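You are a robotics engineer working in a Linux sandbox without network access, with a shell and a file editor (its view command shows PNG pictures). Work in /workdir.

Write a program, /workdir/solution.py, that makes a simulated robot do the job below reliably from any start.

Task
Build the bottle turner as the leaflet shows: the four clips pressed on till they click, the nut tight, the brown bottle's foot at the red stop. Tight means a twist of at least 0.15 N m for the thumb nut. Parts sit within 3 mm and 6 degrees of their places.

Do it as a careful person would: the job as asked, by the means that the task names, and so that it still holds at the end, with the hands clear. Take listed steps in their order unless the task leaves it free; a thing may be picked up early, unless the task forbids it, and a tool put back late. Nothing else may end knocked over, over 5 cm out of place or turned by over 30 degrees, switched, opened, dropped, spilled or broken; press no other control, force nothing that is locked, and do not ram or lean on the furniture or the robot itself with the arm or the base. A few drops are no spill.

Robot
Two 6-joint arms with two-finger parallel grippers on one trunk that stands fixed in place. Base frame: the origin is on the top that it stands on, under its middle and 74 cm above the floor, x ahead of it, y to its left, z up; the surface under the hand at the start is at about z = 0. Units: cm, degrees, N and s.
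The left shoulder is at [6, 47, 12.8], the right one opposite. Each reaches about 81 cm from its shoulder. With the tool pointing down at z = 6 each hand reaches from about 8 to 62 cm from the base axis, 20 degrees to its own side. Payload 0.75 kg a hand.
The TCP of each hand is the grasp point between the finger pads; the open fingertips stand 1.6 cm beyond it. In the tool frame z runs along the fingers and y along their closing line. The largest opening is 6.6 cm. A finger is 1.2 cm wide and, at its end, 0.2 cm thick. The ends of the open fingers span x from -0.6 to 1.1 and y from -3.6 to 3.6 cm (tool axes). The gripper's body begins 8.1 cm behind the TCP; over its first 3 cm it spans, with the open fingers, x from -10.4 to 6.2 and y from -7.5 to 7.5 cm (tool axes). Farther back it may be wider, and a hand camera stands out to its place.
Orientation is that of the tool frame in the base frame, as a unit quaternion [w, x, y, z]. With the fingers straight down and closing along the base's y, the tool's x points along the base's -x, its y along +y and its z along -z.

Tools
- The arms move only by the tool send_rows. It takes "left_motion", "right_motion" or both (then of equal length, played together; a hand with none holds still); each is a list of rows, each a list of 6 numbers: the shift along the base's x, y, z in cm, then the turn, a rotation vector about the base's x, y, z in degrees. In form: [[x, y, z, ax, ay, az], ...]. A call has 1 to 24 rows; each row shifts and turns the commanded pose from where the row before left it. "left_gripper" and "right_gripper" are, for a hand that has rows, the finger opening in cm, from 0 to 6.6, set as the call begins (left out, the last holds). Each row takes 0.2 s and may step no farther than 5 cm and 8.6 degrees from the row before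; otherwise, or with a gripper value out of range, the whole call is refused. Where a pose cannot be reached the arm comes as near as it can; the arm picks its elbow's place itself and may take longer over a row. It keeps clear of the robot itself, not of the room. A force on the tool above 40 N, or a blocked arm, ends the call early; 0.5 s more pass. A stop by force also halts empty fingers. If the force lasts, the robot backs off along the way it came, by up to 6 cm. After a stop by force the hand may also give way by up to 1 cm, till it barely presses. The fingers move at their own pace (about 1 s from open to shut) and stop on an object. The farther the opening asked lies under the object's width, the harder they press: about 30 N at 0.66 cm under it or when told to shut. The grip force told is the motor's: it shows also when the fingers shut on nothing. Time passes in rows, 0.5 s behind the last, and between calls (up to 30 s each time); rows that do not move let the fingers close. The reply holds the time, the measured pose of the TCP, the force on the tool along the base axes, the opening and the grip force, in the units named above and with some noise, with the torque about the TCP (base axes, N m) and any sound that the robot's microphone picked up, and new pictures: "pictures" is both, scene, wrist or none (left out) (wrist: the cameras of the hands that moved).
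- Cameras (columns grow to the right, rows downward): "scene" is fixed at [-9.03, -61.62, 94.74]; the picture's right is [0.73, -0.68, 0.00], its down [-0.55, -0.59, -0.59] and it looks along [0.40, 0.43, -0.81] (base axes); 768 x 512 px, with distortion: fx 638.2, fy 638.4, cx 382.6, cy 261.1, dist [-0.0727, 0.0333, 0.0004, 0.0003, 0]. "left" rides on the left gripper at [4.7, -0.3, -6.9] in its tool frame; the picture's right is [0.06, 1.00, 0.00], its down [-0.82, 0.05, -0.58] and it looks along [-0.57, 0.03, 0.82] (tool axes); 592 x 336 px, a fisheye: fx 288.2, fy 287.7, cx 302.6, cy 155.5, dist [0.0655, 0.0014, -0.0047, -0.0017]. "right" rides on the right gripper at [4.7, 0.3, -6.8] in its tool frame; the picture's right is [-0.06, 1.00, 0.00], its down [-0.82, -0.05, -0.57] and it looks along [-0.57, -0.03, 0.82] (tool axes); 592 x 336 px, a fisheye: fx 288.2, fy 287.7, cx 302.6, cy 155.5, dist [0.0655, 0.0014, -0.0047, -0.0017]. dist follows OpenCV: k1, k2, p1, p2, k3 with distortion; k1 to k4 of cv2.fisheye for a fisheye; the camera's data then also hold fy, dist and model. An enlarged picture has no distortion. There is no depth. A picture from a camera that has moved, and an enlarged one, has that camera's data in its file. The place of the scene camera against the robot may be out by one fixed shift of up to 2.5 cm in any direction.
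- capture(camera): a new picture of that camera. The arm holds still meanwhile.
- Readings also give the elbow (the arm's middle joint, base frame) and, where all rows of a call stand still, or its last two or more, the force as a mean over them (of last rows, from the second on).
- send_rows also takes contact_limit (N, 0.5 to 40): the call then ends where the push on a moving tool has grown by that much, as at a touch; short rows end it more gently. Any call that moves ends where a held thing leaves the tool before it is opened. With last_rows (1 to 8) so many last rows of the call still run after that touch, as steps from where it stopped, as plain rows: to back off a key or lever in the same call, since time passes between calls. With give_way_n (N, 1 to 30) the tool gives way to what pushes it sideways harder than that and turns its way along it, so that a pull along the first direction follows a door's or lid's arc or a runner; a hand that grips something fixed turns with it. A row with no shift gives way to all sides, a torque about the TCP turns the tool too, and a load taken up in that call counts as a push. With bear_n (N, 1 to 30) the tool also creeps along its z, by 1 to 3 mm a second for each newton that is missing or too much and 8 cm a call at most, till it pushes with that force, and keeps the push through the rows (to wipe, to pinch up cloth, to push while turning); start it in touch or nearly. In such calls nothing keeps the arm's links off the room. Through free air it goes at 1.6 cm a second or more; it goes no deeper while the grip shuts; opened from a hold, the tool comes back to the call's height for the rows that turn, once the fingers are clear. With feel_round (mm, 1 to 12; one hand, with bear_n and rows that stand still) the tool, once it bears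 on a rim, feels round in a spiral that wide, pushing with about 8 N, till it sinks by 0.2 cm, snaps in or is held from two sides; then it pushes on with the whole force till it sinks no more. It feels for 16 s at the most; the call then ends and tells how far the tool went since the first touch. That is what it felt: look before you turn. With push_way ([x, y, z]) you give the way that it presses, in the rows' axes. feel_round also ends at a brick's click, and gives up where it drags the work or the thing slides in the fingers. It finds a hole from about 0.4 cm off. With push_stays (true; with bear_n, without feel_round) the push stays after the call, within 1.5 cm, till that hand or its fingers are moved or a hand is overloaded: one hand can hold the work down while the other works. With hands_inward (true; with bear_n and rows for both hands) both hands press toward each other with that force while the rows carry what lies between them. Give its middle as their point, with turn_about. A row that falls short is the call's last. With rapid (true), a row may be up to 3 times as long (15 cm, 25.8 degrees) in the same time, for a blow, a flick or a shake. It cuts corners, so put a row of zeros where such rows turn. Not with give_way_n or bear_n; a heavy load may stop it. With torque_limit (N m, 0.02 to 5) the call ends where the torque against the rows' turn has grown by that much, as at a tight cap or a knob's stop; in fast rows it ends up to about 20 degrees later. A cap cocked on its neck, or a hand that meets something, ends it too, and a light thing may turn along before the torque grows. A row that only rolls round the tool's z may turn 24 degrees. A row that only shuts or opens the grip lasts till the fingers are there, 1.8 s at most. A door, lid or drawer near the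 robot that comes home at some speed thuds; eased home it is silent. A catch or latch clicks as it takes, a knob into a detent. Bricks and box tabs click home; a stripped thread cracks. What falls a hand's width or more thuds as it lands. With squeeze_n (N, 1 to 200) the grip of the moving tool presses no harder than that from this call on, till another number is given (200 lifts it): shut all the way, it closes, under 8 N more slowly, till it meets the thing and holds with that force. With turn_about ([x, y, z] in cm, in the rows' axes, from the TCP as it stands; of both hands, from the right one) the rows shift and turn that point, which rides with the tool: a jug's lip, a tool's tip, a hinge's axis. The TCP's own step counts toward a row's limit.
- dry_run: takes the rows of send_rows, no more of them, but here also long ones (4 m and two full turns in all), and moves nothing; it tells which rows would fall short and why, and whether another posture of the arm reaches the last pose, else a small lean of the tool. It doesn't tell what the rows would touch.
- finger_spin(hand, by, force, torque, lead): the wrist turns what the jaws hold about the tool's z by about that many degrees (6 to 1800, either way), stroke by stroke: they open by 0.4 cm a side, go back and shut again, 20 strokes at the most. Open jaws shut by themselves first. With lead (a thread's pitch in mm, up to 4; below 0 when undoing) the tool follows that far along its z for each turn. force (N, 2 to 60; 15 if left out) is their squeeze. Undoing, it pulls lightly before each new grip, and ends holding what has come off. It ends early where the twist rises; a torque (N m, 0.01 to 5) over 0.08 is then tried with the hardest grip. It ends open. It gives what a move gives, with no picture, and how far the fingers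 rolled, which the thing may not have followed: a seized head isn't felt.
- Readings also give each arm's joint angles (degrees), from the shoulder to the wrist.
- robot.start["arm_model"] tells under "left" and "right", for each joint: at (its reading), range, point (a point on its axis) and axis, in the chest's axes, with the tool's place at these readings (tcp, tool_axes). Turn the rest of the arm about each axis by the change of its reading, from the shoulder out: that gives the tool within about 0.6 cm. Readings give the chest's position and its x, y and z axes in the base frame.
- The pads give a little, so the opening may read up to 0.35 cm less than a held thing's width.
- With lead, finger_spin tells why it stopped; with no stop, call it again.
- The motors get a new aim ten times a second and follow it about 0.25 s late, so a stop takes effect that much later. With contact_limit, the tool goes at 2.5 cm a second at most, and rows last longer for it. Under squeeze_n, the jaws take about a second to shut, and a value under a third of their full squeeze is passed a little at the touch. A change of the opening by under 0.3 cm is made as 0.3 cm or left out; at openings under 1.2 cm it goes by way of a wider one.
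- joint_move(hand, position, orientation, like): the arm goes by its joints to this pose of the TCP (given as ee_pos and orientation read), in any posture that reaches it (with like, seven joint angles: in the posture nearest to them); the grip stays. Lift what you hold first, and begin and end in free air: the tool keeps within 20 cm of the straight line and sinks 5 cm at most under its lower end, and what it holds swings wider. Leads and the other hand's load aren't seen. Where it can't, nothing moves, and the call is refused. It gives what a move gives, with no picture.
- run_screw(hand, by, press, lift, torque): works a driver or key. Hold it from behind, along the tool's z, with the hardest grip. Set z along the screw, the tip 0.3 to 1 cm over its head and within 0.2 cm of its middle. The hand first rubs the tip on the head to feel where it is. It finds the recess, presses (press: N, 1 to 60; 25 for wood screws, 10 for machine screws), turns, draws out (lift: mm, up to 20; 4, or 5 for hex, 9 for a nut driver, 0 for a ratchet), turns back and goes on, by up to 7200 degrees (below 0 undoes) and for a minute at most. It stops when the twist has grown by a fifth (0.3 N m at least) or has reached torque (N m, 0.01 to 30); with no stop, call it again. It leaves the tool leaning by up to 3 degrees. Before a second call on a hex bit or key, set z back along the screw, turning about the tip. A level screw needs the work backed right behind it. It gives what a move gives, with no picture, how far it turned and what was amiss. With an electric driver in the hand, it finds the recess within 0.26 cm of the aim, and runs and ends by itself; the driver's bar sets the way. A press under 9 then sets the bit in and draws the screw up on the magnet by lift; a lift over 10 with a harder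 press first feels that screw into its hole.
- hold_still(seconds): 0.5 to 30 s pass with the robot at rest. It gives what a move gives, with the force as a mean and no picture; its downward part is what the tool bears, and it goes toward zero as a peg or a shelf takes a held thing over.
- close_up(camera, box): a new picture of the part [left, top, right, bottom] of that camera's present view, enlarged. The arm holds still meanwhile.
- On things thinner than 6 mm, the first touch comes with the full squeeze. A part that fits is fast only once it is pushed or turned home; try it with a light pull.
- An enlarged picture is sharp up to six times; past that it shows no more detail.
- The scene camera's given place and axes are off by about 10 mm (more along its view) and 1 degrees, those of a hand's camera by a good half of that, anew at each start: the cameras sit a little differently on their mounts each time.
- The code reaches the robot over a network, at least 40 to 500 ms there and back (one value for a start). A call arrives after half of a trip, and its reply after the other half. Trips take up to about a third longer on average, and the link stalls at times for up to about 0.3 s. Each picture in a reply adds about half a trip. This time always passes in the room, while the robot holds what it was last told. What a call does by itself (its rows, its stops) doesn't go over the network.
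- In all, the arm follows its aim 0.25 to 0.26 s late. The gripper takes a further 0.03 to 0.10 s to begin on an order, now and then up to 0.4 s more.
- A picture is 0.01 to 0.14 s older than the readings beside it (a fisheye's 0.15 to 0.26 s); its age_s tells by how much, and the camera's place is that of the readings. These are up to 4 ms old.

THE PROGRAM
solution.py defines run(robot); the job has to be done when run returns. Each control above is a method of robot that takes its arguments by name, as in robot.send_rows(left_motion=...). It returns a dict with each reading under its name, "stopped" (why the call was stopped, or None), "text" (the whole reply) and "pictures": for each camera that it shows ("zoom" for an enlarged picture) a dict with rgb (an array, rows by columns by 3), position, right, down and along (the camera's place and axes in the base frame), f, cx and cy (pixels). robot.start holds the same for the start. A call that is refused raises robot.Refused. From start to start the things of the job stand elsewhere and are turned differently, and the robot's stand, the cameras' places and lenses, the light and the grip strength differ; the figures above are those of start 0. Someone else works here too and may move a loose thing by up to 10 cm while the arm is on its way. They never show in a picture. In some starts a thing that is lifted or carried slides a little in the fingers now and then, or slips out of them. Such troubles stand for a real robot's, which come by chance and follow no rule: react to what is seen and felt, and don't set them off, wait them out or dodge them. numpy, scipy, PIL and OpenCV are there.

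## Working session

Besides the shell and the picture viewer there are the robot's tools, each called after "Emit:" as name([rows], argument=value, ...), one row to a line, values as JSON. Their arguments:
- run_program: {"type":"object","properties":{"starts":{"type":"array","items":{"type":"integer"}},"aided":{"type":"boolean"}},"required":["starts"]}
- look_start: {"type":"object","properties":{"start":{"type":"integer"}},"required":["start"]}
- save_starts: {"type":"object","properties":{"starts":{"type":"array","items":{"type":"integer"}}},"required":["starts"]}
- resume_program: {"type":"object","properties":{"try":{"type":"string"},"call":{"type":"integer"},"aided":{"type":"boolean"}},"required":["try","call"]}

Start 0 reads:
clock: 0.0
left_ee_pos: [33.71, 10.95, 21.76]
left_orientation: [-0.003, 0.0, 1.0, 0.005]
left_ft_force: [0.4, -0.7, -0.1]
left_moment: [-0.01, 0.0, -0.02]
left_gripper_width: 6.6
left_finger_force: 0.0
left_joint angles: [52.5, 20.0, 0.0, 64.6, 0.0, 96.1, 52.4]
left_elbow: [15.7, 34.39, 38.88]
right_ee_pos: [36.73, -20.04, 21.86]
right_orientation: [-0.003, -0.001, 1.0, -0.004]
right_ft_force: [-0.2, 0.2, -0.1]
right_moment: [-0.01, -0.02, 0.0]
right_gripper_width: 6.6
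right_finger_force: 0.1
right_joint angles: [41.3, 10.1, 0.0, 78.8, 0.0, 91.7, 41.1]
right_elbow: [14.4, -39.7, 41.3]
chest position: [-0.0, 0.01, 12.8]
chest axes: [[1.0, 0.0, 0.0], [0.0, 1.0, 0.0], [0.0, 0.0, 1.0]]
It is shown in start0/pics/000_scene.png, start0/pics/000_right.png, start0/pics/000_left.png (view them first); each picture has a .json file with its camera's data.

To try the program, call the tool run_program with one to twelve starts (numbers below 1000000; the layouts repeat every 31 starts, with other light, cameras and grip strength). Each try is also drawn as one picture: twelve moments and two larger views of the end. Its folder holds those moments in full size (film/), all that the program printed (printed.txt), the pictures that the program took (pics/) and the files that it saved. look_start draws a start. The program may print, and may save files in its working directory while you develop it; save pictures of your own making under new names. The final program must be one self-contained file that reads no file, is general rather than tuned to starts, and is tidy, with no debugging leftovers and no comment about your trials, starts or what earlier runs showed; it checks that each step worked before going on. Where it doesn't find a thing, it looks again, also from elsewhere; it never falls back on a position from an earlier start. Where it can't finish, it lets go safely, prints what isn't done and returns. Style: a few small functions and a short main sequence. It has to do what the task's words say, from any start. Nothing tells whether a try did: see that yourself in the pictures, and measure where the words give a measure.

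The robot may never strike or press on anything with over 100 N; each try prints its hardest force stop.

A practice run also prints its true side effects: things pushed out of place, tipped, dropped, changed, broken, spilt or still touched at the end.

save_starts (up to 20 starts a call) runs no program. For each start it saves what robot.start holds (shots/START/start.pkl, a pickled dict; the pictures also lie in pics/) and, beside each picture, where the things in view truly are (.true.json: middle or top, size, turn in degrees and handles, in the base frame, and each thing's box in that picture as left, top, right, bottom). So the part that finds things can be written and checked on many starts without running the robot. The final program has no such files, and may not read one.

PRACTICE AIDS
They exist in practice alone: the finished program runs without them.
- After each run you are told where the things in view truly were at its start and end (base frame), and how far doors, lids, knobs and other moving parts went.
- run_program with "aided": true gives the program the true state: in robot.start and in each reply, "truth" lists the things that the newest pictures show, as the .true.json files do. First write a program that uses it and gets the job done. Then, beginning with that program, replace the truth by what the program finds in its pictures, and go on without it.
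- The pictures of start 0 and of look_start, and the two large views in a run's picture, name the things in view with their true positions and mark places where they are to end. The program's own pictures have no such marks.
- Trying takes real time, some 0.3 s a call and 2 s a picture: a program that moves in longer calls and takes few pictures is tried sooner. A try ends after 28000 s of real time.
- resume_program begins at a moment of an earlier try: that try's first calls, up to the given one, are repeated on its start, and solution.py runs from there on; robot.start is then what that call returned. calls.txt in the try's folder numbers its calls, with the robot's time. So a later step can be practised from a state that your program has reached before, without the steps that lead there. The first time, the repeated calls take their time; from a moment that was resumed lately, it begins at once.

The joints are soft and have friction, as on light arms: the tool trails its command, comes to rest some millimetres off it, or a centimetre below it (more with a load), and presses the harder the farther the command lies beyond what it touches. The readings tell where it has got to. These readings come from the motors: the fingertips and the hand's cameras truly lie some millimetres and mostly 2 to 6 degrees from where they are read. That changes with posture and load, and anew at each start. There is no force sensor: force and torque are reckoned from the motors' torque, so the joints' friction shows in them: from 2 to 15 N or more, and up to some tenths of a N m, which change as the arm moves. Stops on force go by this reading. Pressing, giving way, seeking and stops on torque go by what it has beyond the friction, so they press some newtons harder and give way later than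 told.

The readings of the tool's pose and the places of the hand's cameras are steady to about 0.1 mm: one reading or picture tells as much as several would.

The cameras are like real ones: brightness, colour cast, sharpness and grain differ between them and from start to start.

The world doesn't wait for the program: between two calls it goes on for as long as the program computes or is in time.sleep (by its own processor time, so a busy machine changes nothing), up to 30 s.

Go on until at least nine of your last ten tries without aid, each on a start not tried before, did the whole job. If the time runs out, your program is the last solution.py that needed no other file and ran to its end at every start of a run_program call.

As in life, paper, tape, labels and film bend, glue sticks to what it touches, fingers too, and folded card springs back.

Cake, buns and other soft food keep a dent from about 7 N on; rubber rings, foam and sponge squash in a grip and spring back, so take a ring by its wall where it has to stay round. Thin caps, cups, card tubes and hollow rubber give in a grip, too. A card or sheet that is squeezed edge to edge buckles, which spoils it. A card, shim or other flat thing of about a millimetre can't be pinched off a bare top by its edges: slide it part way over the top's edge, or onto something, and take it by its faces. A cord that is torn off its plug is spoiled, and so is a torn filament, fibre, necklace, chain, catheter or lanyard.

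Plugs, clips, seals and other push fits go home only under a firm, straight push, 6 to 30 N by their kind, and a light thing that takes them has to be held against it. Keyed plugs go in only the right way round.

```bash
cd /workdir; ls -laR . | head -60; cat start0/pics/*.json; nproc; free -g; python3 -V; pip list 2>/dev/null
```

```text
.:
total 16
drwxr-xr-x  4 agent agent 4096 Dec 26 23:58 .
drwxr-xr-x 22 root  root  4096 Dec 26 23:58 ..
drwxr-xr-x  2 agent agent 4096 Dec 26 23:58 pics
drwxr-xr-x  3 agent agent 4096 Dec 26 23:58 start0

./pics:
total 8
drwxr-xr-x 2 agent agent 4096 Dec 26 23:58 .
drwxr-xr-x 4 agent agent 4096 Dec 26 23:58 ..

./start0:
total 12
drwxr-xr-x 3 agent agent 4096 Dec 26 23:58 .
drwxr-xr-x 4 agent agent 4096 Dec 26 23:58 ..
drwxr-xr-x 2 agent agent 4096 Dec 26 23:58 pics

./start0/pics:
total 1040
drwxr-xr-x 2 agent agent   4096 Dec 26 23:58 .
drwxr-xr-x 3 agent agent   4096 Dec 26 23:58 ..
-rw-r--r-- 1 agent agent    269 Jan  1  1970 000_left.json
-rw-r--r-- 1 agent agent 257520 Jan  1  1970 000_left.png
-rw-r--r-- 1 agent agent    275 Jan  1  1970 000_right.json
-rw-r--r-- 1 agent agent 252505 Jan  1  1970 000_right.png
-rw-r--r-- 1 agent agent    274 Jan  1  1970 000_scene.json
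-rw-r--r-- 1 agent agent 528575 Jan  1  1970 000_scene.png
{"position": [29.04, 10.61, 28.69], "right": [-0.0598, 0.9982, 0.0104], "down": [0.82, 0.0433, 0.5708], "along": [0.5693, 0.0427, -0.821], "f": 288.2, "cx": 302.6, "cy": 155.5, "fy": 287.7, "dist": [0.0655, 0.0014, -0.0047, -0.0017], "model": "fisheye", "age_s": 0.203}{"position": [32.12, -19.75, 28.73], "right": [0.0576, 0.9983, -0.0085], "down": [0.8206, -0.0425, 0.5699], "along": [0.5686, -0.0398, -0.8217], "f": 288.2, "cx": 302.6, "cy": 155.5, "fy": 287.7, "dist": [0.0655, 0.0014, -0.0047, -0.0017], "model": "fisheye", "age_s": 0.214}{"position": [-9.03, -61.62, 94.74], "right": [0.7301, -0.6834, 0.0], "down": [-0.5539, -0.5918, -0.5856], "along": [0.4002, 0.4275, -0.8106], "f": 638.2, "cx": 382.6, "cy": 261.1, "fy": 638.4, "dist": [-0.0727, 0.0333, 0.0004, 0.0003, 0], "model": "radial", "age_s": 0.071}2
               total        used        free      shared  buff/cache   available
Mem:               3           0           3           0           0           3
Swap:              0           0           0
Python 3.13.15
```

View /workdir/start0/pics/000_scene.png

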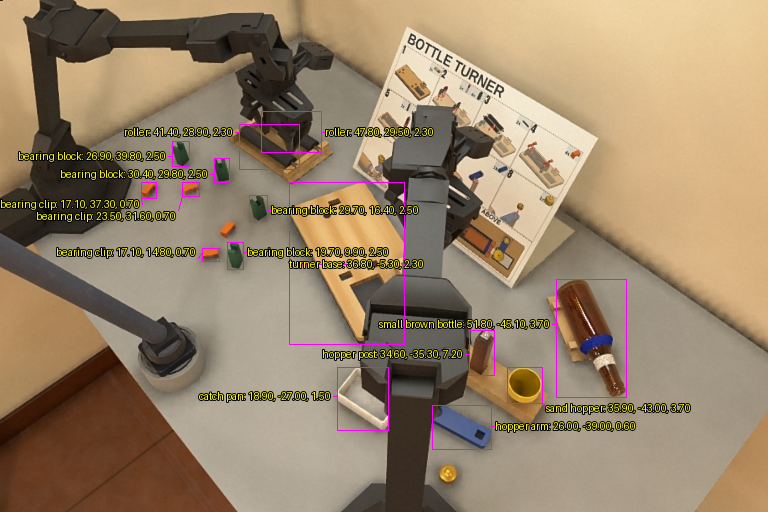

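View /workdir/start0/pics/000_right.png

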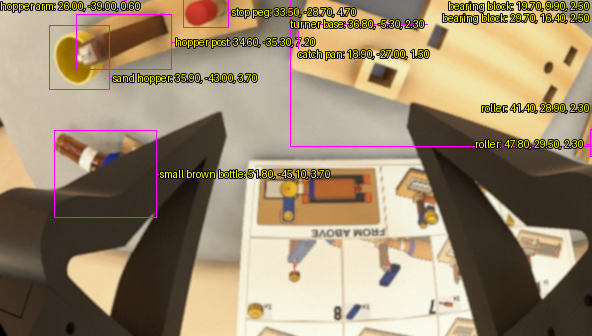

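View /workdir/start0/pics/000_left.png

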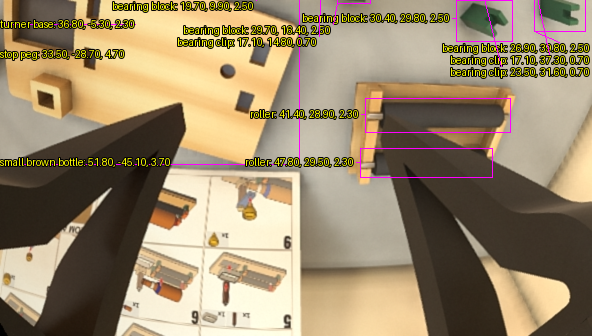

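Emit:
save_starts(starts=[0,1,2,3,4,5,6,7,8,9,10,11,12,13,14,15,16,17,18,19])

```text
shots/0: start.pkl, pics/000_scene.true.json, pics/000_right.true.json, pics/000_left.true.json
shots/1: start.pkl, pics/000_scene.true.json, pics/000_right.true.json, pics/000_left.true.json
shots/2: start.pkl, pics/000_scene.true.json, pics/000_right.true.json, pics/000_left.true.json
shots/3: start.pkl, pics/000_scene.true.json, pics/000_right.true.json, pics/000_left.true.json
shots/4: start.pkl, pics/000_scene.true.json, pics/000_right.true.json, pics/000_left.true.json
shots/5: start.pkl, pics/000_scene.true.json, pics/000_right.true.json, pics/000_left.true.json
shots/6: start.pkl, pics/000_scene.true.json, pics/000_right.true.json, pics/000_left.true.json
shots/7: start.pkl, pics/000_scene.true.json, pics/000_right.true.json, pics/000_left.true.json
shots/8: start.pkl, pics/000_scene.true.json, pics/000_right.true.json, pics/000_left.true.json
shots/9: start.pkl, pics/000_scene.true.json, pics/000_right.true.json, pics/000_left.true.json
shots/10: start.pkl, pics/000_scene.true.json, pics/000_right.true.json, pics/000_left.true.json
shots/11: start.pkl, pics/000_scene.true.json, pics/000_right.true.json, pics/000_left.true.json
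shots/12: start.pkl, pics/000_scene.true.json, pics/000_right.true.json, pics/000_left.true.json
shots/13: start.pkl, pics/000_scene.true.json, pics/000_right.true.json, pics/000_left.true.json
shots/14: start.pkl, pics/000_scene.true.json, pics/000_right.true.json, pics/000_left.true.json
shots/15: start.pkl, pics/000_scene.true.json, pics/000_right.true.json, pics/000_left.true.json
shots/16: start.pkl, pics/000_scene.true.json, pics/000_right.true.json, pics/000_left.true.json
shots/17: start.pkl, pics/000_scene.true.json, pics/000_right.true.json, pics/000_left.true.json
shots/18: start.pkl, pics/000_scene.true.json, pics/000_right.true.json, pics/000_left.true.json
shots/19: start.pkl, pics/000_scene.true.json, pics/000_right.true.json, pics/000_left.true.json
```

Emit:
look_start(start=1)

```text
clock: 0.0
left_ee_pos: [32.82, 13.37, 24.61]
left_orientation: [-0.003, 0.0, 1.0, 0.005]
left_ft_force: [-0.1, 0.2, -0.1]
left_moment: [-0.03, 0.02, 0.0]
left_gripper_width: 6.59
left_finger_force: 0.1
left_joint angles: [51.5, 15.1, 0.0, 66.5, -0.1, 99.0, 51.4]
left_elbow: [14.41, 36.4, 40.2]
right_ee_pos: [34.51, -8.19, 24.04]
right_orientation: [-0.004, -0.001, 1.0, -0.005]
right_ft_force: [-0.5, -0.7, -0.9]
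right_moment: [0.09, -0.04, -0.01]
right_gripper_width: 6.59
right_finger_force: 0.0
right_joint angles: [53.7, 28.1, 0.0, 47.3, 0.1, 105.4, 53.6]
right_elbow: [17.5, -31.4, 36.5]
chest position: [0.01, 0.01, 12.79]
chest axes: [[1.0, 0.0004, 0.0], [-0.0004, 1.0, 0.0], [0.0, 0.0, 1.0]]
pictures: runs/002_start1/pics/000_scene.png, runs/002_start1/pics/000_right.png, runs/002_start1/pics/000_left.png
```

```bash
cd /workdir; ls shots/0 shots/0/pics; cat shots/0/pics/000_scene.true.json; echo; python3 -c "
import pickle
d=pickle.load(open('shots/0/start.pkl','rb'))
for k,v in d.items():
    if k=='pictures':
        for c,p in v.items(): print(c,{a:(b if a!='rgb' else b.shape) for a,b in p.items()})
    else: print(k,repr(v))
"; python3 -c "import cv2,scipy,numpy,PIL;print(cv2.__version__,scipy.__version__,numpy.__version__,PIL.__version__)"; python3 -c "import matplotlib"; python3 -c "import torch"; python3 -c "import sklearn"; which gcc g++ cc
```

```text
shots/0:
pics
start.pkl

shots/0/pics:
000_left.json
000_left.png
000_left.true.json
000_right.json
000_right.png
000_right.true.json
000_scene.json
000_scene.png
000_scene.true.json
{"time_s": 0.0, "things": [{"name": "turner base", "centre": [36.8, -5.3, 2.3], "size": [32.0, 16.0, 4.6], "yaw": -107.0, "tilt": 0, "foot_top_z": [0.0, 4.6], "box": [289, 182, 404, 344]}, {"name": "bearing block", "centre": [26.9, 39.8, 2.5], "size": [1.4, 2.2, 5.0], "yaw": -71.0, "tilt": 0, "foot_top_z": [0.0, 5.0], "box": [172, 141, 189, 166]}, {"name": "bearing block", "centre": [30.4, 29.8, 2.5], "size": [1.4, 2.2, 5.0], "yaw": -123.0, "tilt": 0, "foot_top_z": [0.0, 5.0], "box": [214, 158, 229, 182]}, {"name": "bearing block", "centre": [19.7, 9.9, 2.5], "size": [1.4, 2.2, 5.0], "yaw": -57.0, "tilt": 0, "foot_top_z": [0.0, 5.0], "box":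 [227, 242, 243, 269]}, {"name": "bearing block", "centre": [29.7, 16.4, 2.5], "size": [1.4, 2.2, 5.0], "yaw": -88.0, "tilt": 0, "foot_top_z": [0.0, 5.0], "box": [249, 195, 267, 221]}, {"name": "roller", "centre": [41.4, 28.9, 2.3], "size": [18.2, 2.8, 2.8], "yaw": -85.0, "tilt": 11, "foot_top_z": [0.7, 3.9], "box": [239, 124, 299, 169]}, {"name": "roller", "centre": [47.8, 29.5, 2.3], "size": [18.2, 2.8, 2.8], "yaw": -85.0, "tilt": 11, "foot_top_z": [0.7, 3.9], "box": [261, 111, 321, 152]}, {"name": "small brown bottle", "centre": [51.8, -45.1, 3.7], "size": [20.0, 5.8, 5.8], "yaw": -122.0, "tilt": 0, "foot_top_z": [0.8, 6.7], "box": [556, 279, 626, 397]}, {"name": "stop peg", "centre": [33.5, -28.7, 4.7], "size": [1.8, 1.8, 8.4], "yaw": 99.0, "tilt": 0, "foot_top_z": [0.5, 8.9]}, {"name": "hopper post", "centre": [34.6, -35.3, 7.2], "size": [2.2, 1.8, 13.4], "yaw": -81.0, "tilt": 0, "foot_top_z": [0.5, 13.9], "box": [469, 330, 494, 375]}, {"name": "hopper arm", "centre": [26.0, -39.0, 0.6], "size": [3.0, 10.7, 1.2], "yaw": -164.0, "tilt": 0, "foot_top_z": [0.0, 1.2], "box": [432, 405, 491, 449]}, {"name": "sand hopper", "centre": [35.9, -43.0, 3.7], "size": [5.0, 5.0, 6.4], "yaw": 99.0, "tilt": 0, "foot_top_z": [0.5, 6.9], "box": [507, 367, 542, 403]}, {"name": "catch pan", "centre": [18.9, -27.0, 1.5], "size": [9.0, 5.6, 3.0], "yaw": -78.0, "tilt": 0, "foot_top_z": [0.0, 3.0], "box": [337, 367, 388, 430]}, {"name": "bearing clip", "centre": [17.1, 37.3, 0.7], "size": [1.4, 2.9, 1.4], "yaw": -64.0, "tilt": 0, "foot_top_z": [0.0, 1.4], "box": [141, 182, 156, 198]}, {"name": "bearing clip", "centre": [23.5, 31.6, 0.7], "size": [1.4, 2.9, 1.4], "yaw": -100.0, "tilt": 0, "foot_top_z": [0.0, 1.4], "box": [182, 182, 199, 196]}, {"name": "bearing clip", "centre": [17.1, 14.8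, 0.7], "size": [1.4, 2.9, 1.4], "yaw": -121.0, "tilt": 0, "foot_top_z": [0.0, 1.4], "box": [202, 248, 219, 261]}]}
stopped None
text 'clock: 0.0\nleft_ee_pos: [33.71, 10.95, 21.76]\nleft_orientation: [-0.003, 0.0, 1.0, 0.005]\nleft_ft_force: [0.4, -0.7, -0.1]\nleft_moment: [-0.01, 0.0, -0.02]\nleft_gripper_width: 6.6\nleft_finger_force: 0.0\nleft_joint angles: [52.5, 20.0, 0.0, 64.6, 0.0, 96.1, 52.4]\nleft_elbow: [15.7, 34.39, 38.88]\nright_ee_pos: [36.73, -20.04, 21.86]\nright_orientation: [-0.003, -0.001, 1.0, -0.004]\nright_ft_force: [-0.2, 0.2, -0.1]\nright_moment: [-0.01, -0.02, 0.0]\nright_gripper_width: 6.6\nright_finger_force: 0.1\nright_joint angles: [41.3, 10.1, 0.0, 78.8, 0.0, 91.7, 41.1]\nright_elbow: [14.4, -39.7, 41.3]\nchest position: [-0.0, 0.01, 12.8]\nchest axes: [[1.0, 0.0, 0.0], [0.0, 1.0, 0.0], [0.0, 0.0, 1.0]]'
clock 0.0
left_ee_pos [33.71, 10.95, 21.76]
left_orientation [-0.003, 0.0, 1.0, 0.005]
left_ft_force [0.4, -0.7, -0.1]
left_moment [-0.01, 0.0, -0.02]
left_gripper_width 6.6
left_finger_force 0.0
left_joint angles [52.5, 20.0, 0.0, 64.6, 0.0, 96.1, 52.4]
left_elbow [15.7, 34.39, 38.88]
right_ee_pos [36.73, -20.04, 21.86]
right_orientation [-0.003, -0.001, 1.0, -0.004]
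right_ft_force [-0.2, 0.2, -0.1]
right_moment [-0.01, -0.02, 0.0]
right_gripper_width 6.6
right_finger_force 0.1
right_joint angles [41.3, 10.1, 0.0, 78.8, 0.0, 91.7, 41.1]
right_elbow [14.4, -39.7, 41.3]
chest position [-0.0, 0.01, 12.8]
chest axes [[1.0, 0.0, 0.0], [0.0, 1.0, 0.0], [0.0, 0.0, 1.0]]
scene {'position': array([ -9.03, -61.62,  94.74]), 'right': array([ 0.7301, -0.6834,  0.    ]), 'down': array([-0.5539, -0.5918, -0.5856]), 'along': array([ 0.4002,  0.4275, -0.8106]), 'f': 638.2, 'cx': 382.6, 'cy': 261.1, 'fy': 638.4, 'dist': array([-0.0727,  0.0333,  0.0004,  0.0003,  0.    ]), 'model': 'radial', 'age_s': 0.071, 'rgb': (512, 768, 3)}
right {'position': array([ 32.12, -19.75,  28.73]), 'right': array([ 0.0576,  0.9983, -0.0085]), 'down': array([ 0.8206, -0.0425,  0.5699]), 'along': array([ 0.5686, -0.0398, -0.8217]), 'f': 288.2, 'cx': 302.6, 'cy': 155.5, 'fy': 287.7, 'dist': array([ 0.0655,  0.0014, -0.0047, -0.0017]), 'model': 'fisheye', 'age_s': 0.214, 'rgb': (336, 592, 3)}
left {'position': array([29.04, 10.61, 28.69]), 'right': array([-0.0598,  0.9982,  0.0104]), 'down': array([0.82  , 0.0433, 0.5708]), 'along': array([ 0.5693,  0.0427, -0.821 ]), 'f': 288.2, 'cx': 302.6, 'cy': 155.5, 'fy': 287.7, 'dist': array([ 0.0655,  0.0014, -0.0047, -0.0017]), 'model': 'fisheye', 'age_s': 0.203, 'rgb': (336, 592, 3)}
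arm_model {'left': {'at': [52.47, 20.04, 0.0, 64.63, 0.0, 96.07, 52.41], 'range': [[-175.0, 175.0], [-104.0, 70.0], [0.0, 0.0], [2.0, 178.0], [-175.0, 175.0], [-105.0, 126.0], [-175.0, 175.0]], 'point': [[6.0, 47.0, -4.8], [6.0, 47.0, 0.0], [6.0, 47.0, 0.0], [15.67, 34.41, 26.15], [27.8, 18.62, 28.01], [33.86, 10.72, 28.94], [33.78, 10.83, 18.46]], 'axis': [[0.0, 0.0, -1.0], [0.7931, 0.6091, 0.0], [0.0, 0.0, 0.0], [0.7931, 0.6091, 0.0], [-0.6065, 0.7896, -0.093], [0.7931, 0.6091, 0.0001], [0.0077, -0.0102, 0.9999]], 'slides': [False, False, False, False, False, False, False], 'tcp': [33.72, 10.93, 8.96], 'tool_axes': [[-1.0, 0.0002, 0.0069], [0.0003, 0.9999, 0.0102], [-0.0069, 0.0102, -0.9999]]}, 'right': {'at': [41.28, 10.11, 0.0, 78.84, -0.02, 91.71, 41.13], 'range': [[-175.0, 175.0], [-104.0, 70.0], [0.0, 0.0], [2.0, 178.0], [-175.0, 175.0], [-105.0, 126.0], [-175.0, 175.0]], 'point': [[6.0, -47.0, -4.8], [6.0, -47.0, 0.0], [6.0, -47.0, 0.0], [14.36, -39.66, 28.49], [29.39, -26.46, 28.86], [36.9, -19.87, 29.04], [36.82, -19.95, 18.57]], 'axis': [[0.0, 0.0, 1.0], [-0.6598, 0.7515, 0.0], [0.0, 0.0, 0.0], [-0.6598, 0.7515, 0.0], [0.7513, 0.6597, 0.0183], [-0.6598, 0.7515, -0.0004], [-0.0084, -0.0079, -0.9999]], 'slides': [False, False, False, False, False, False, False], 'tcp': [36.74, -20.02, 9.07], 'tool_axes': [[-1.0, -0.0018, 0.0076], [-0.0019, 1.0, -0.0079], [-0.0076, -0.0079, -0.9999]]}}
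4.12.0 1.16.1 2.3.5 12.3.0Traceback (most recent call last):
  File "<string>", line 1, in <module>
    import matplotlib
ModuleNotFoundError: No module named 'matplotlib'
Traceback (most recent call last):
  File "<string>", line 1, in <module>
    import torch
ModuleNotFoundError: No module named 'torch'
Traceback (most recent call last):
  File "<string>", line 1, in <module>
    import sklearn
ModuleNotFoundError: No module named 'sklearn'
which: no gcc in (/usr/local/sbin:/usr/local/bin:/usr/sbin:/usr/bin:/sbin:/bin)
which: no g++ in (/usr/local/sbin:/usr/local/bin:/usr/sbin:/usr/bin:/sbin:/bin)
which: no cc in (/usr/local/sbin:/usr/local/bin:/usr/sbin:/usr/bin:/sbin:/bin)
```

View /workdir/runs/002_start1/pics/000_scene.png

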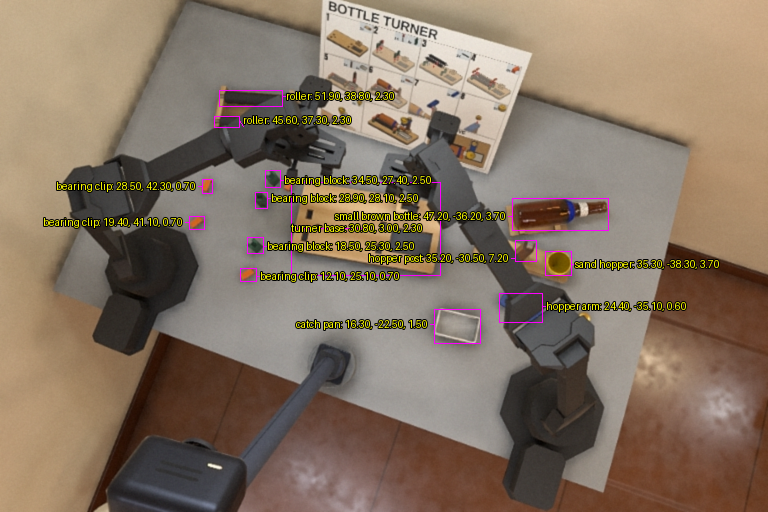

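Emit:
save_starts(starts=[20,21,22,23,24,25,26,27,28,29,30,31,32,33,34,35,36,37,38,39])

```text
shots/20: start.pkl, pics/000_scene.true.json, pics/000_right.true.json, pics/000_left.true.json
shots/21: start.pkl, pics/000_scene.true.json, pics/000_right.true.json, pics/000_left.true.json
shots/22: start.pkl, pics/000_scene.true.json, pics/000_right.true.json, pics/000_left.true.json
shots/23: start.pkl, pics/000_scene.true.json, pics/000_right.true.json, pics/000_left.true.json
shots/24: start.pkl, pics/000_scene.true.json, pics/000_right.true.json, pics/000_left.true.json
shots/25: start.pkl, pics/000_scene.true.json, pics/000_right.true.json, pics/000_left.true.json
shots/26: start.pkl, pics/000_scene.true.json, pics/000_right.true.json, pics/000_left.true.json
shots/27: start.pkl, pics/000_scene.true.json, pics/000_right.true.json, pics/000_left.true.json
shots/28: start.pkl, pics/000_scene.true.json, pics/000_right.true.json, pics/000_left.true.json
shots/29: start.pkl, pics/000_scene.true.json, pics/000_right.true.json, pics/000_left.true.json
shots/30: start.pkl, pics/000_scene.true.json, pics/000_right.true.json, pics/000_left.true.json
shots/31: start.pkl, pics/000_scene.true.json, pics/000_right.true.json, pics/000_left.true.json
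shots/32: start.pkl, pics/000_scene.true.json, pics/000_right.true.json, pics/000_left.true.json
shots/33: start.pkl, pics/000_scene.true.json, pics/000_right.true.json, pics/000_left.true.json
shots/34: start.pkl, pics/000_scene.true.json, pics/000_right.true.json, pics/000_left.true.json
shots/35: start.pkl, pics/000_scene.true.json, pics/000_right.true.json, pics/000_left.true.json
shots/36: start.pkl, pics/000_scene.true.json, pics/000_right.true.json, pics/000_left.true.json
shots/37: start.pkl, pics/000_scene.true.json, pics/000_right.true.json, pics/000_left.true.json
shots/38: start.pkl, pics/000_scene.true.json, pics/000_right.true.json, pics/000_left.true.json
shots/39: start.pkl, pics/000_scene.true.json, pics/000_right.true.json, pics/000_left.true.json
```

```bash
cd /workdir; mkdir -p tmp; cat > montage.py <<'E'
import cv2,numpy as np,sys
def montage(files,out,cols=2,scale=1.0,labels=None):
    ims=[cv2.imread(f) if isinstance(f,str) else f for f in files]
    ims=[cv2.resize(i,None,fx=scale,fy=scale,interpolation=cv2.INTER_AREA if scale<1 else cv2.INTER_CUBIC) for i in ims]
    h=max(i.shape[0] for i in ims);w=max(i.shape[1] for i in ims)
    rows=(len(ims)+cols-1)//cols
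    M=np.zeros((rows*h,cols*w,3),np.uint8)
    for k,i in enumerate(ims):
        r,c=divmod(k,cols);M[r*h:r*h+i.shape[0],c*w:c*w+i.shape[1]]=i
        l=labels[k] if labels else (files[k].split('/')[-1] if isinstance(files[k],str) else str(k))
        cv2.putText(M,str(l),(c*w+4,r*h+14),0,0.5,(0,255,255),1)
    cv2.imwrite(out,M)
if __name__=='__main__':
    montage(sys.argv[4:],sys.argv[1],int(sys.argv[2]),float(sys.argv[3]))
E
python3 -c "
from montage import *
montage([f'shots/{i}/pics/000_scene.png' for i in range(2,11)],'tmp/m1.png',3,0.85,list(range(2,11)))
montage([f'shots/{i}/pics/000_scene.png' for i in range(11,20)],'tmp/m2.png',3,0.85,list(range(11,20)))
"
```

```text
(no output)
```

View /workdir/tmp/m1.png

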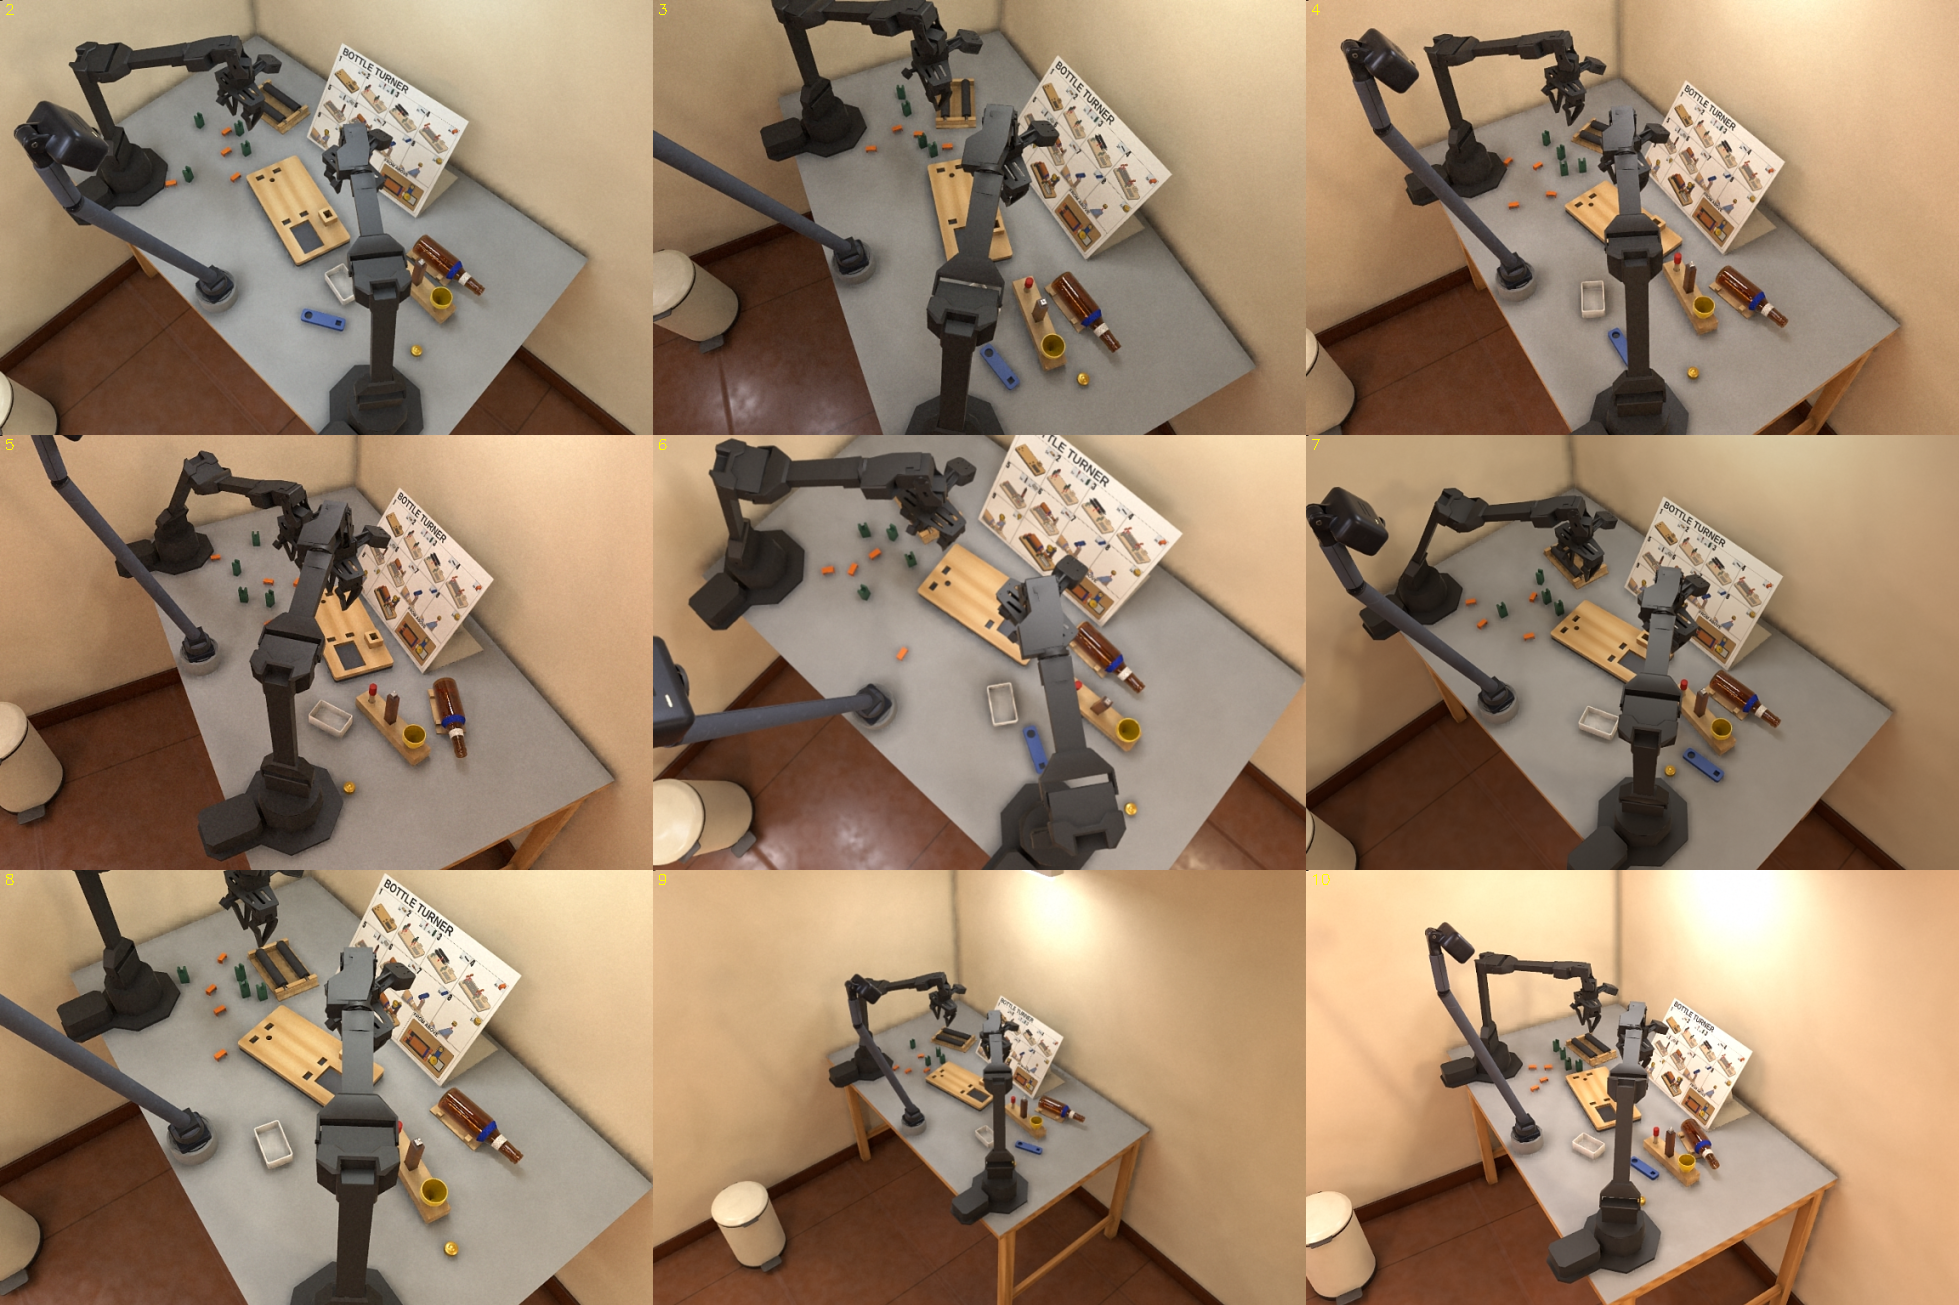

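View /workdir/tmp/m2.png

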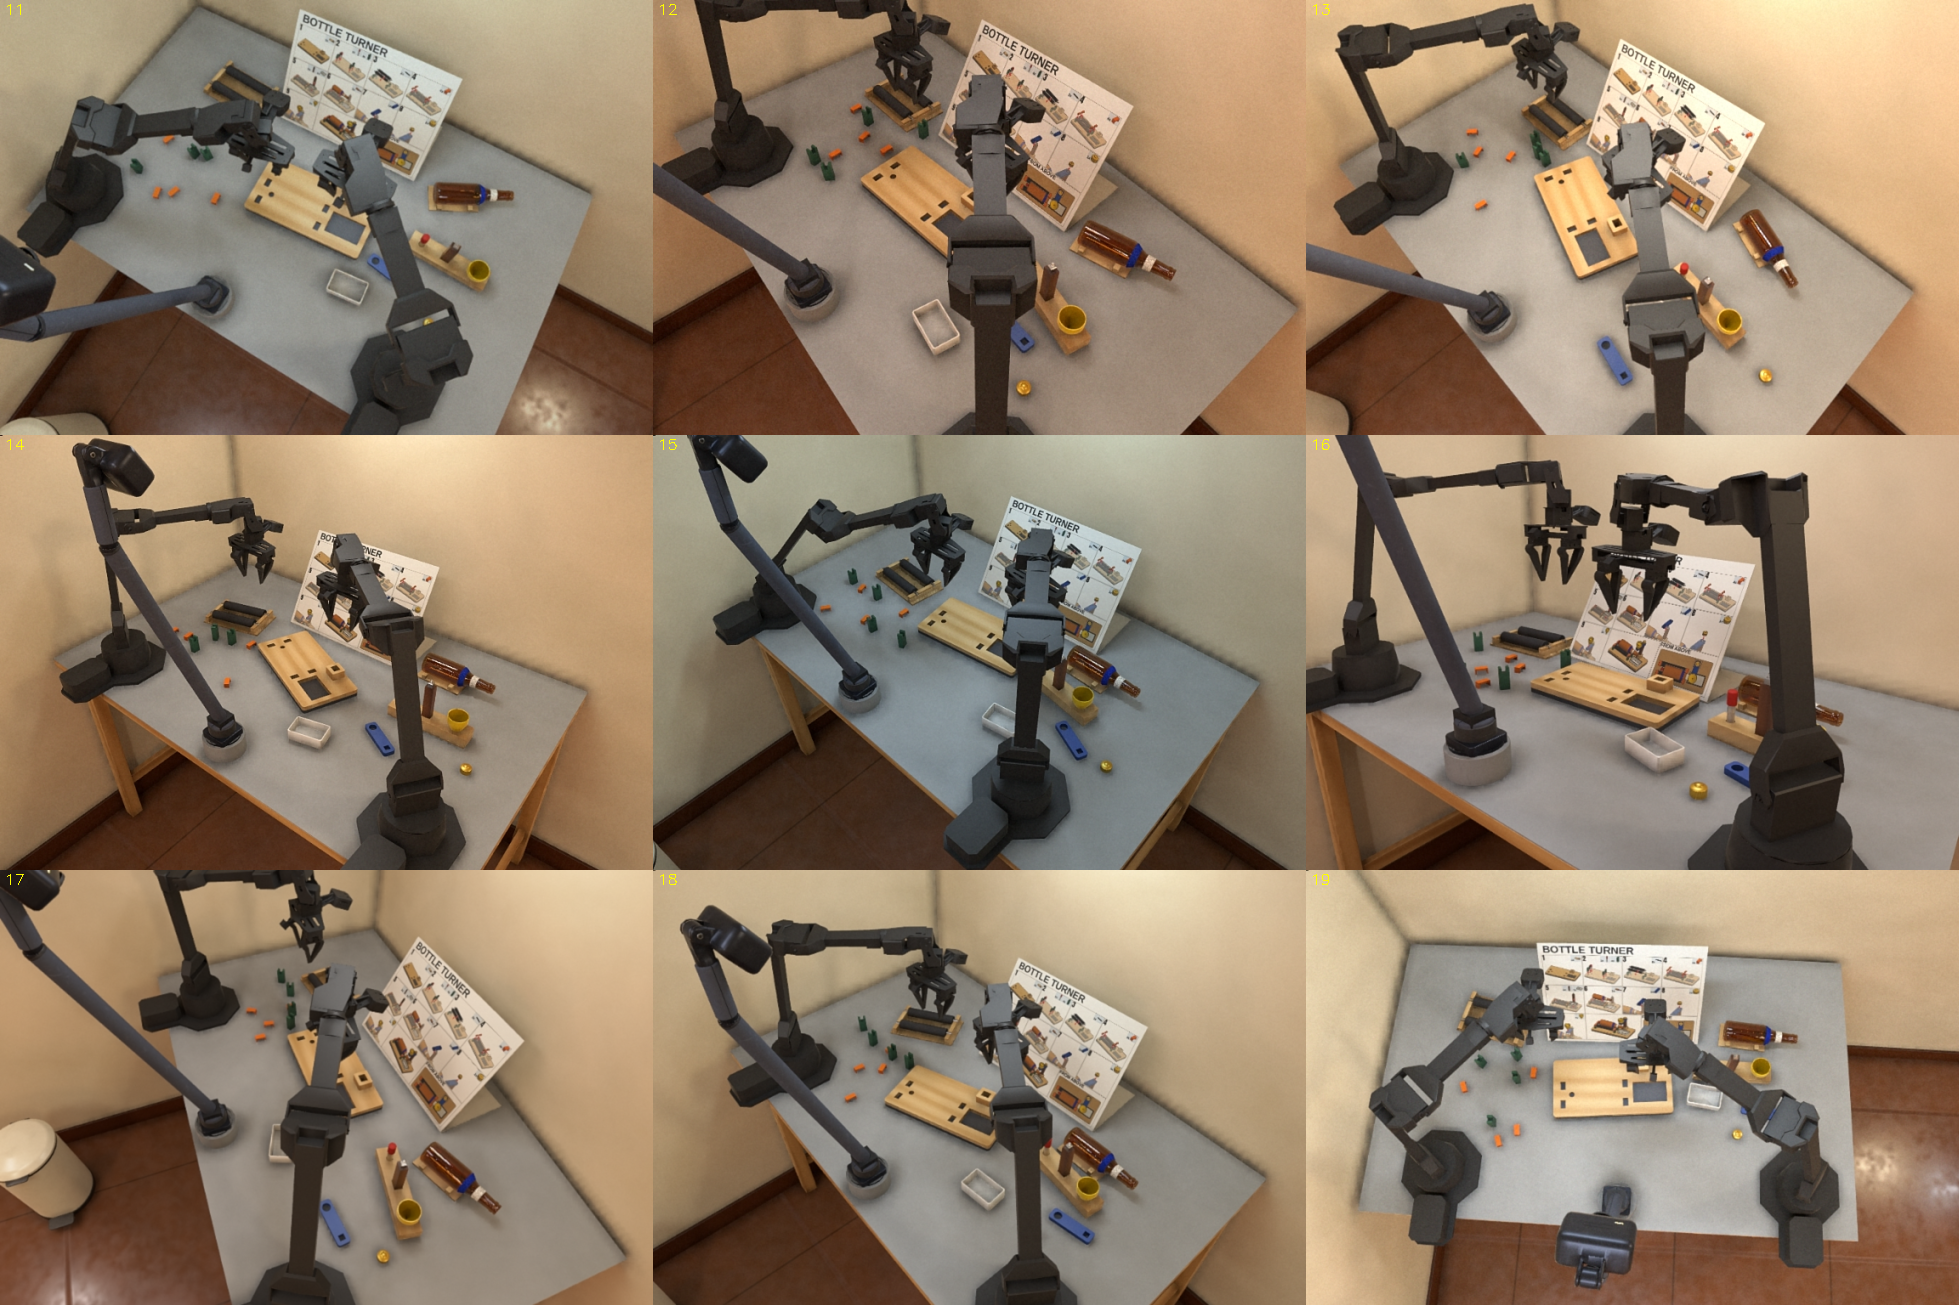

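```bash
cd /workdir; cat > truth.py <<'E'
import json,pickle,glob
def things(s):
    out=[]
    for c in ('scene','left','right'):
        for t in json.load(open(f'shots/{s}/pics/000_{c}.true.json'))['things']:
            if not any(o['name']==t['name'] and o['centre']==t['centre'] for o in out): out.append(t)
    return out
def start(s): return pickle.load(open(f'shots/{s}/start.pkl','rb'))
E
python3 -c "
from truth import *
import collections
D=collections.defaultdict(list)
for s in range(31):
    st=start(s);p=st['pictures']['scene']
    print(s,p['position'],p['along'],p['f'],st['left_ee_pos'],st['right_ee_pos'],st['chest position'], st['arm_model']['left']['point'][1])
    for t in things(s): D[t['name']].append((s,t))
import numpy as np
for n,l in D.items():
    c=np.array([t['centre'] for s,t in l]);y=np.array([t['yaw'] for s,t in l])
    print(n,len(l),c.min(0),c.max(0),y.min(),y.max(),set(tuple(t['size']) for s,t in l),set(t['tilt'] for s,t in l), set(k for s,t in l for k in t))
"
```

```text
0 [ -9.03 -61.62  94.74] [ 0.4002  0.4275 -0.8106] 638.2 [33.71, 10.95, 21.76] [36.73, -20.04, 21.86] [-0.0, 0.01, 12.8] [6.0, 47.0, 0.0]
1 [  4.53 -14.05 114.46] [ 0.1725  0.0622 -0.983 ] 524.6 [32.82, 13.37, 24.61] [34.51, -8.19, 24.04] [0.01, 0.01, 12.79] [6.0, 47.0, 0.0]
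2 [-23.08 -60.17 122.17] [ 0.3933  0.3865 -0.8342] 638.2 [29.87, 19.07, 26.95] [33.08, -12.65, 21.84] [-0.01, -0.01, 12.8] [6.0, 47.0, 0.0]
3 [  9.35 -51.91  95.43] [ 0.2002  0.4581 -0.8661] 498.3 [30.52, 18.03, 28.59] [34.11, -9.5, 24.98] [-0.0, 0.01, 12.8] [6.0, 47.0, 0.0]
4 [-20.46 -83.   111.32] [ 0.3717  0.5511 -0.7471] 638.2 [28.29, 21.33, 29.15] [28.12, -7.12, 26.2] [0.01, -0.0, 12.8] [6.0, 47.0, 0.0]
5 [ -7.63 -97.23 107.13] [ 0.2828  0.5996 -0.7487] 638.2 [28.96, 2.02, 21.61] [28.68, -20.73, 29.88] [-0.01, 0.0, 12.81] [6.0, 47.0, 0.0]
6 [  3.2  -29.8  108.53] [ 0.21    0.1909 -0.9589] 557.9 [33.81, 10.7, 21.77] [30.41, -18.2, 24.67] [-0.0, -0.01, 12.8] [6.0, 47.0, 0.0]
7 [-25.94 -74.27 119.65] [ 0.4132  0.4316 -0.8019] 638.2 [34.83, 6.56, 21.63] [32.69, -26.13, 24.28] [-0.01, 0.01, 12.79] [6.0, 47.0, 0.0]
8 [ -3.9  -55.8   92.72] [ 0.3142  0.4602 -0.8304] 576.7 [29.75, 19.28, 29.56] [33.69, -10.85, 21.75] [-0.01, -0.01, 12.79] [6.0, 47.0, 0.0]
9 [ -75.16 -142.5   155.29] [ 0.4817  0.5966 -0.6419] 638.2 [29.91, 19.04, 30.23] [34.04, -9.96, 24.56] [0.01, -0.0, 12.78] [6.0, 47.0, 0.0]
10 [ -39.92 -123.66  115.01] [ 0.415   0.6926 -0.59  ] 638.2 [34.91, 23.09, 21.93] [34.78, -6.59, 21.65] [0.01, -0.0, 12.79] [6.0, 47.0, 0.0]
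11 [ -1.92 -33.45 109.69] [ 0.2894  0.1666 -0.9426] 538.4 [28.97, 1.75, 21.68] [28.95, -20.45, 28.39] [-0.01, -0.0, 12.8] [6.0, 47.0, 0.0]
12 [ -6.51 -60.87  88.37] [ 0.3882  0.4768 -0.7886] 609.2 [37.39, 18.91, 21.74] [33.22, -12.23, 21.76] [0.02, -0.01, 12.8] [6.0, 47.0, 0.0]
13 [ -0.88 -45.13  95.66] [ 0.3528  0.375  -0.8572] 542.5 [41.16, 28.95, 21.87] [34.03, -9.9, 21.74] [0.01, 0.01, 12.81] [6.0, 47.0, 0.0]
14 [-56.   -76.1   90.73] [ 0.6463  0.4889 -0.5859] 638.2 [38.56, 26.03, 21.87] [34.44, -8.27, 21.68] [-0.0, -0.01, 12.79] [6.0, 47.0, 0.0]
15 [-43.32 -81.52 101.39] [ 0.529   0.4887 -0.6938] 638.2 [29.01, 0.71, 21.61] [32.93, -25.78, 21.96] [0.01, -0.0, 12.8] [6.0, 47.0, 0.0]
16 [-41.93 -60.81  41.06] [ 0.735   0.5922 -0.3303] 617.1 [32.2, 14.78, 24.1] [27.53, -9.09, 21.74] [-0.01, 0.01, 12.82] [6.0, 47.0, 0.0]
17 [  5.15 -63.73  91.01] [ 0.2151  0.5582 -0.8014] 520.5 [33.09, 25.7, 28.19] [28.97, -2.14, 21.63] [-0.01, 0.01, 12.8] [6.0, 47.0, 0.0]
18 [-30.47 -74.18 106.26] [ 0.4571  0.5169 -0.7238] 638.2 [36.28, 20.93, 21.79] [34.77, -6.64, 21.63] [0.0, 0.01, 12.79] [6.0, 47.0, 0.0]
19 [-12.1   -4.   140.25] [ 0.2871  0.0193 -0.9577] 638.2 [36.32, 20.81, 21.85] [28.09, -7.33, 26.22] [-0.0, 0.0, 12.8] [6.0, 47.0, 0.0]
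20 [ -0.23  20.51 114.9 ] [ 0.2739 -0.152  -0.9497] 625.5 [36.08, 21.21, 21.84] [33.18, -12.26, 24.22] [0.0, 0.0, 12.78] [6.0, 47.0, 0.0]
21 [-35.64 -68.99  68.07] [ 0.6407  0.5268 -0.5586] 602.8 [34.32, 8.88, 21.76] [36.3, -29.56, 24.98] [0.01, 0.02, 12.78] [6.0, 47.0, 0.0]
22 [-16.01 -70.98 114.41] [ 0.3421  0.5191 -0.7833] 638.2 [36.85, 28.24, 26.82] [28.82, -3.28, 26.13] [0.02, 0.01, 12.79] [6.0, 47.0, 0.0]
23 [-41.57 -98.96 132.94] [ 0.4181  0.5454 -0.7264] 638.2 [32.05, 15.11, 24.76] [34.6, -7.57, 21.66] [-0.01, -0.01, 12.8] [6.0, 47.0, 0.0]
24 [ -7.75 -47.48 139.02] [ 0.282   0.219  -0.9341] 638.2 [28.98, 1.24, 21.61] [34.93, -28.43, 28.47] [-0.01, -0.0, 12.8] [6.0, 47.0, 0.0]
25 [  -8.22 -102.15   94.84] [ 0.2898  0.7137 -0.6377] 638.2 [39.06, 24.13, 21.81] [34.69, -7.06, 21.64] [0.01, 0.01, 12.81] [6.0, 47.0, 0.0]
26 [-29.71 -58.59 122.  ] [ 0.4408  0.3647 -0.8202] 638.2 [41.89, 28.97, 21.88] [34.45, -7.91, 21.71] [0.01, 0.02, 12.82] [6.0, 47.0, 0.0]
27 [-12.99 -62.1   86.51] [ 0.4135  0.5365 -0.7357] 638.2 [37.05, 19.39, 21.8] [33.33, -11.89, 21.75] [0.01, 0.01, 12.79] [6.0, 47.0, 0.0]
28 [-16.07 -18.88 144.12] [ 0.2791  0.1057 -0.9544] 638.2 [36.92, 19.72, 21.76] [34.75, -6.93, 24.11] [-0.0, 0.02, 12.8] [6.0, 47.0, 0.0]
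29 [-11.53 -74.34 120.23] [ 0.3333  0.4723 -0.816 ] 638.2 [31.77, 15.86, 28.24] [32.93, -12.99, 21.84] [-0.0, -0.02, 12.8] [6.0, 47.0, 0.0]
30 [  4.75   7.92 113.33] [ 0.1948 -0.0243 -0.9805] 577.6 [31.99, 15.26, 27.26] [32.55, -13.96, 21.79] [0.0, 0.0, 12.79] [6.0, 47.0, 0.0]
turner base 31 [29.  -8.8  2.3] [39.1 11.5  2.3] -115.0 -65.0 {(32.0, 16.0, 4.6)} {0} {'size', 'foot_top_z', 'name', 'yaw', 'box', 'tilt', 'centre'}
bearing block 124 [17.4  5.1  2.5] [43.9 51.1  2.5] -129.0 -50.0 {(1.4, 2.2, 5.0)} {0} {'size', 'foot_top_z', 'name', 'yaw', 'box', 'tilt', 'centre'}
roller 62 [36.4 26.8  2.3] [56.8 41.9  2.3] -119.0 -58.0 {(18.2, 2.8, 2.8)} {11} {'size', 'foot_top_z', 'name', 'yaw', 'box', 'tilt', 'centre'}
small brown bottle 31 [ 43.6 -45.1   3.7] [ 57.9 -26.5   3.7] -126.0 -54.0 {(20.0, 5.8, 5.8)} {0} {'size', 'foot_top_z', 'name', 'yaw', 'box', 'tilt', 'centre'}
stop peg 31 [ 33.  -37.4   4.7] [ 37.  -17.9   4.7] 79.0 101.0 {(1.8, 1.8, 8.4)} {0} {'size', 'foot_top_z', 'name', 'yaw', 'box', 'tilt', 'centre'}
hopper post 31 [ 33.2 -44.1   7.2] [ 36.9 -24.6   7.2] -101.0 -79.0 {(2.2, 1.8, 13.4)} {0} {'size', 'foot_top_z', 'name', 'yaw', 'box', 'tilt', 'centre'}
hopper arm 31 [ 11.7 -48.7   0.6] [ 28.2 -23.7   0.6] -179.0 179.0 {(3.0, 10.7, 1.2)} {0} {'size', 'foot_top_z', 'name', 'yaw', 'box', 'tilt', 'centre'}
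sand hopper 31 [ 32.3 -51.9   3.7] [ 36.9 -32.4   3.7] 79.0 101.0 {(5.0, 5.0, 6.4)} {0} {'size', 'foot_top_z', 'name', 'yaw', 'box', 'tilt', 'centre'}
catch pan 31 [ 13.  -31.8   1.5] [29.3 -7.6  1.5] -128.0 -55.0 {(9.0, 5.6, 3.0)} {0} {'size', 'foot_top_z', 'name', 'yaw', 'box', 'tilt', 'centre'}
bearing clip 93 [10.4 12.1  0.7] [37.2 53.8  0.7] -128.0 -53.0 {(1.4, 2.9, 1.4)} {0} {'size', 'foot_top_z', 'name', 'yaw', 'box', 'tilt', 'centre'}
```

```bash
cd /workdir; cat > solution.py <<'E'
import numpy as np, os, sys, cv2
def run(robot):
    print(os.getcwd(), sys.path, __file__ if '__file__' in globals() else None, os.listdir('.'))
    print([a for a in dir(robot) if not a.startswith('_')])
    s=robot.start
    L=np.array(s['left_ee_pos']);R=np.array(s['right_ee_pos'])
    dl=np.array([35,55,25])-L; dr=np.array([33,-58,25])-R
    r=robot.send_rows(left_motion=[list(dl/16)+[0,0,0]]*16,right_motion=[list(dr/16)+[0,0,0]]*16,pictures='both')
    print(r['text']); print(r.keys())
    p=r['pictures']['scene']
    def proj(X):
        d=np.array(X)-p['position'];return np.array([p['cx']+p['f']*(d@p['right'])/(d@p['along']),p['cy']+p['f']*(d@p['down'])/(d@p['along'])])
    r=robot.close_up(camera='scene',box=[320,120,540,290]); print(r['text']); print({k:v for k,v in r['pictures']['zoom'].items() if k!='rgb'}, r['pictures']['zoom']['rgb'].shape)
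    for y in (145,185,225):
        for x in (320,380,440):
            robot.close_up(camera='scene',box=[x,y,x+90,y+60])
E
```

```text
(no output)
```

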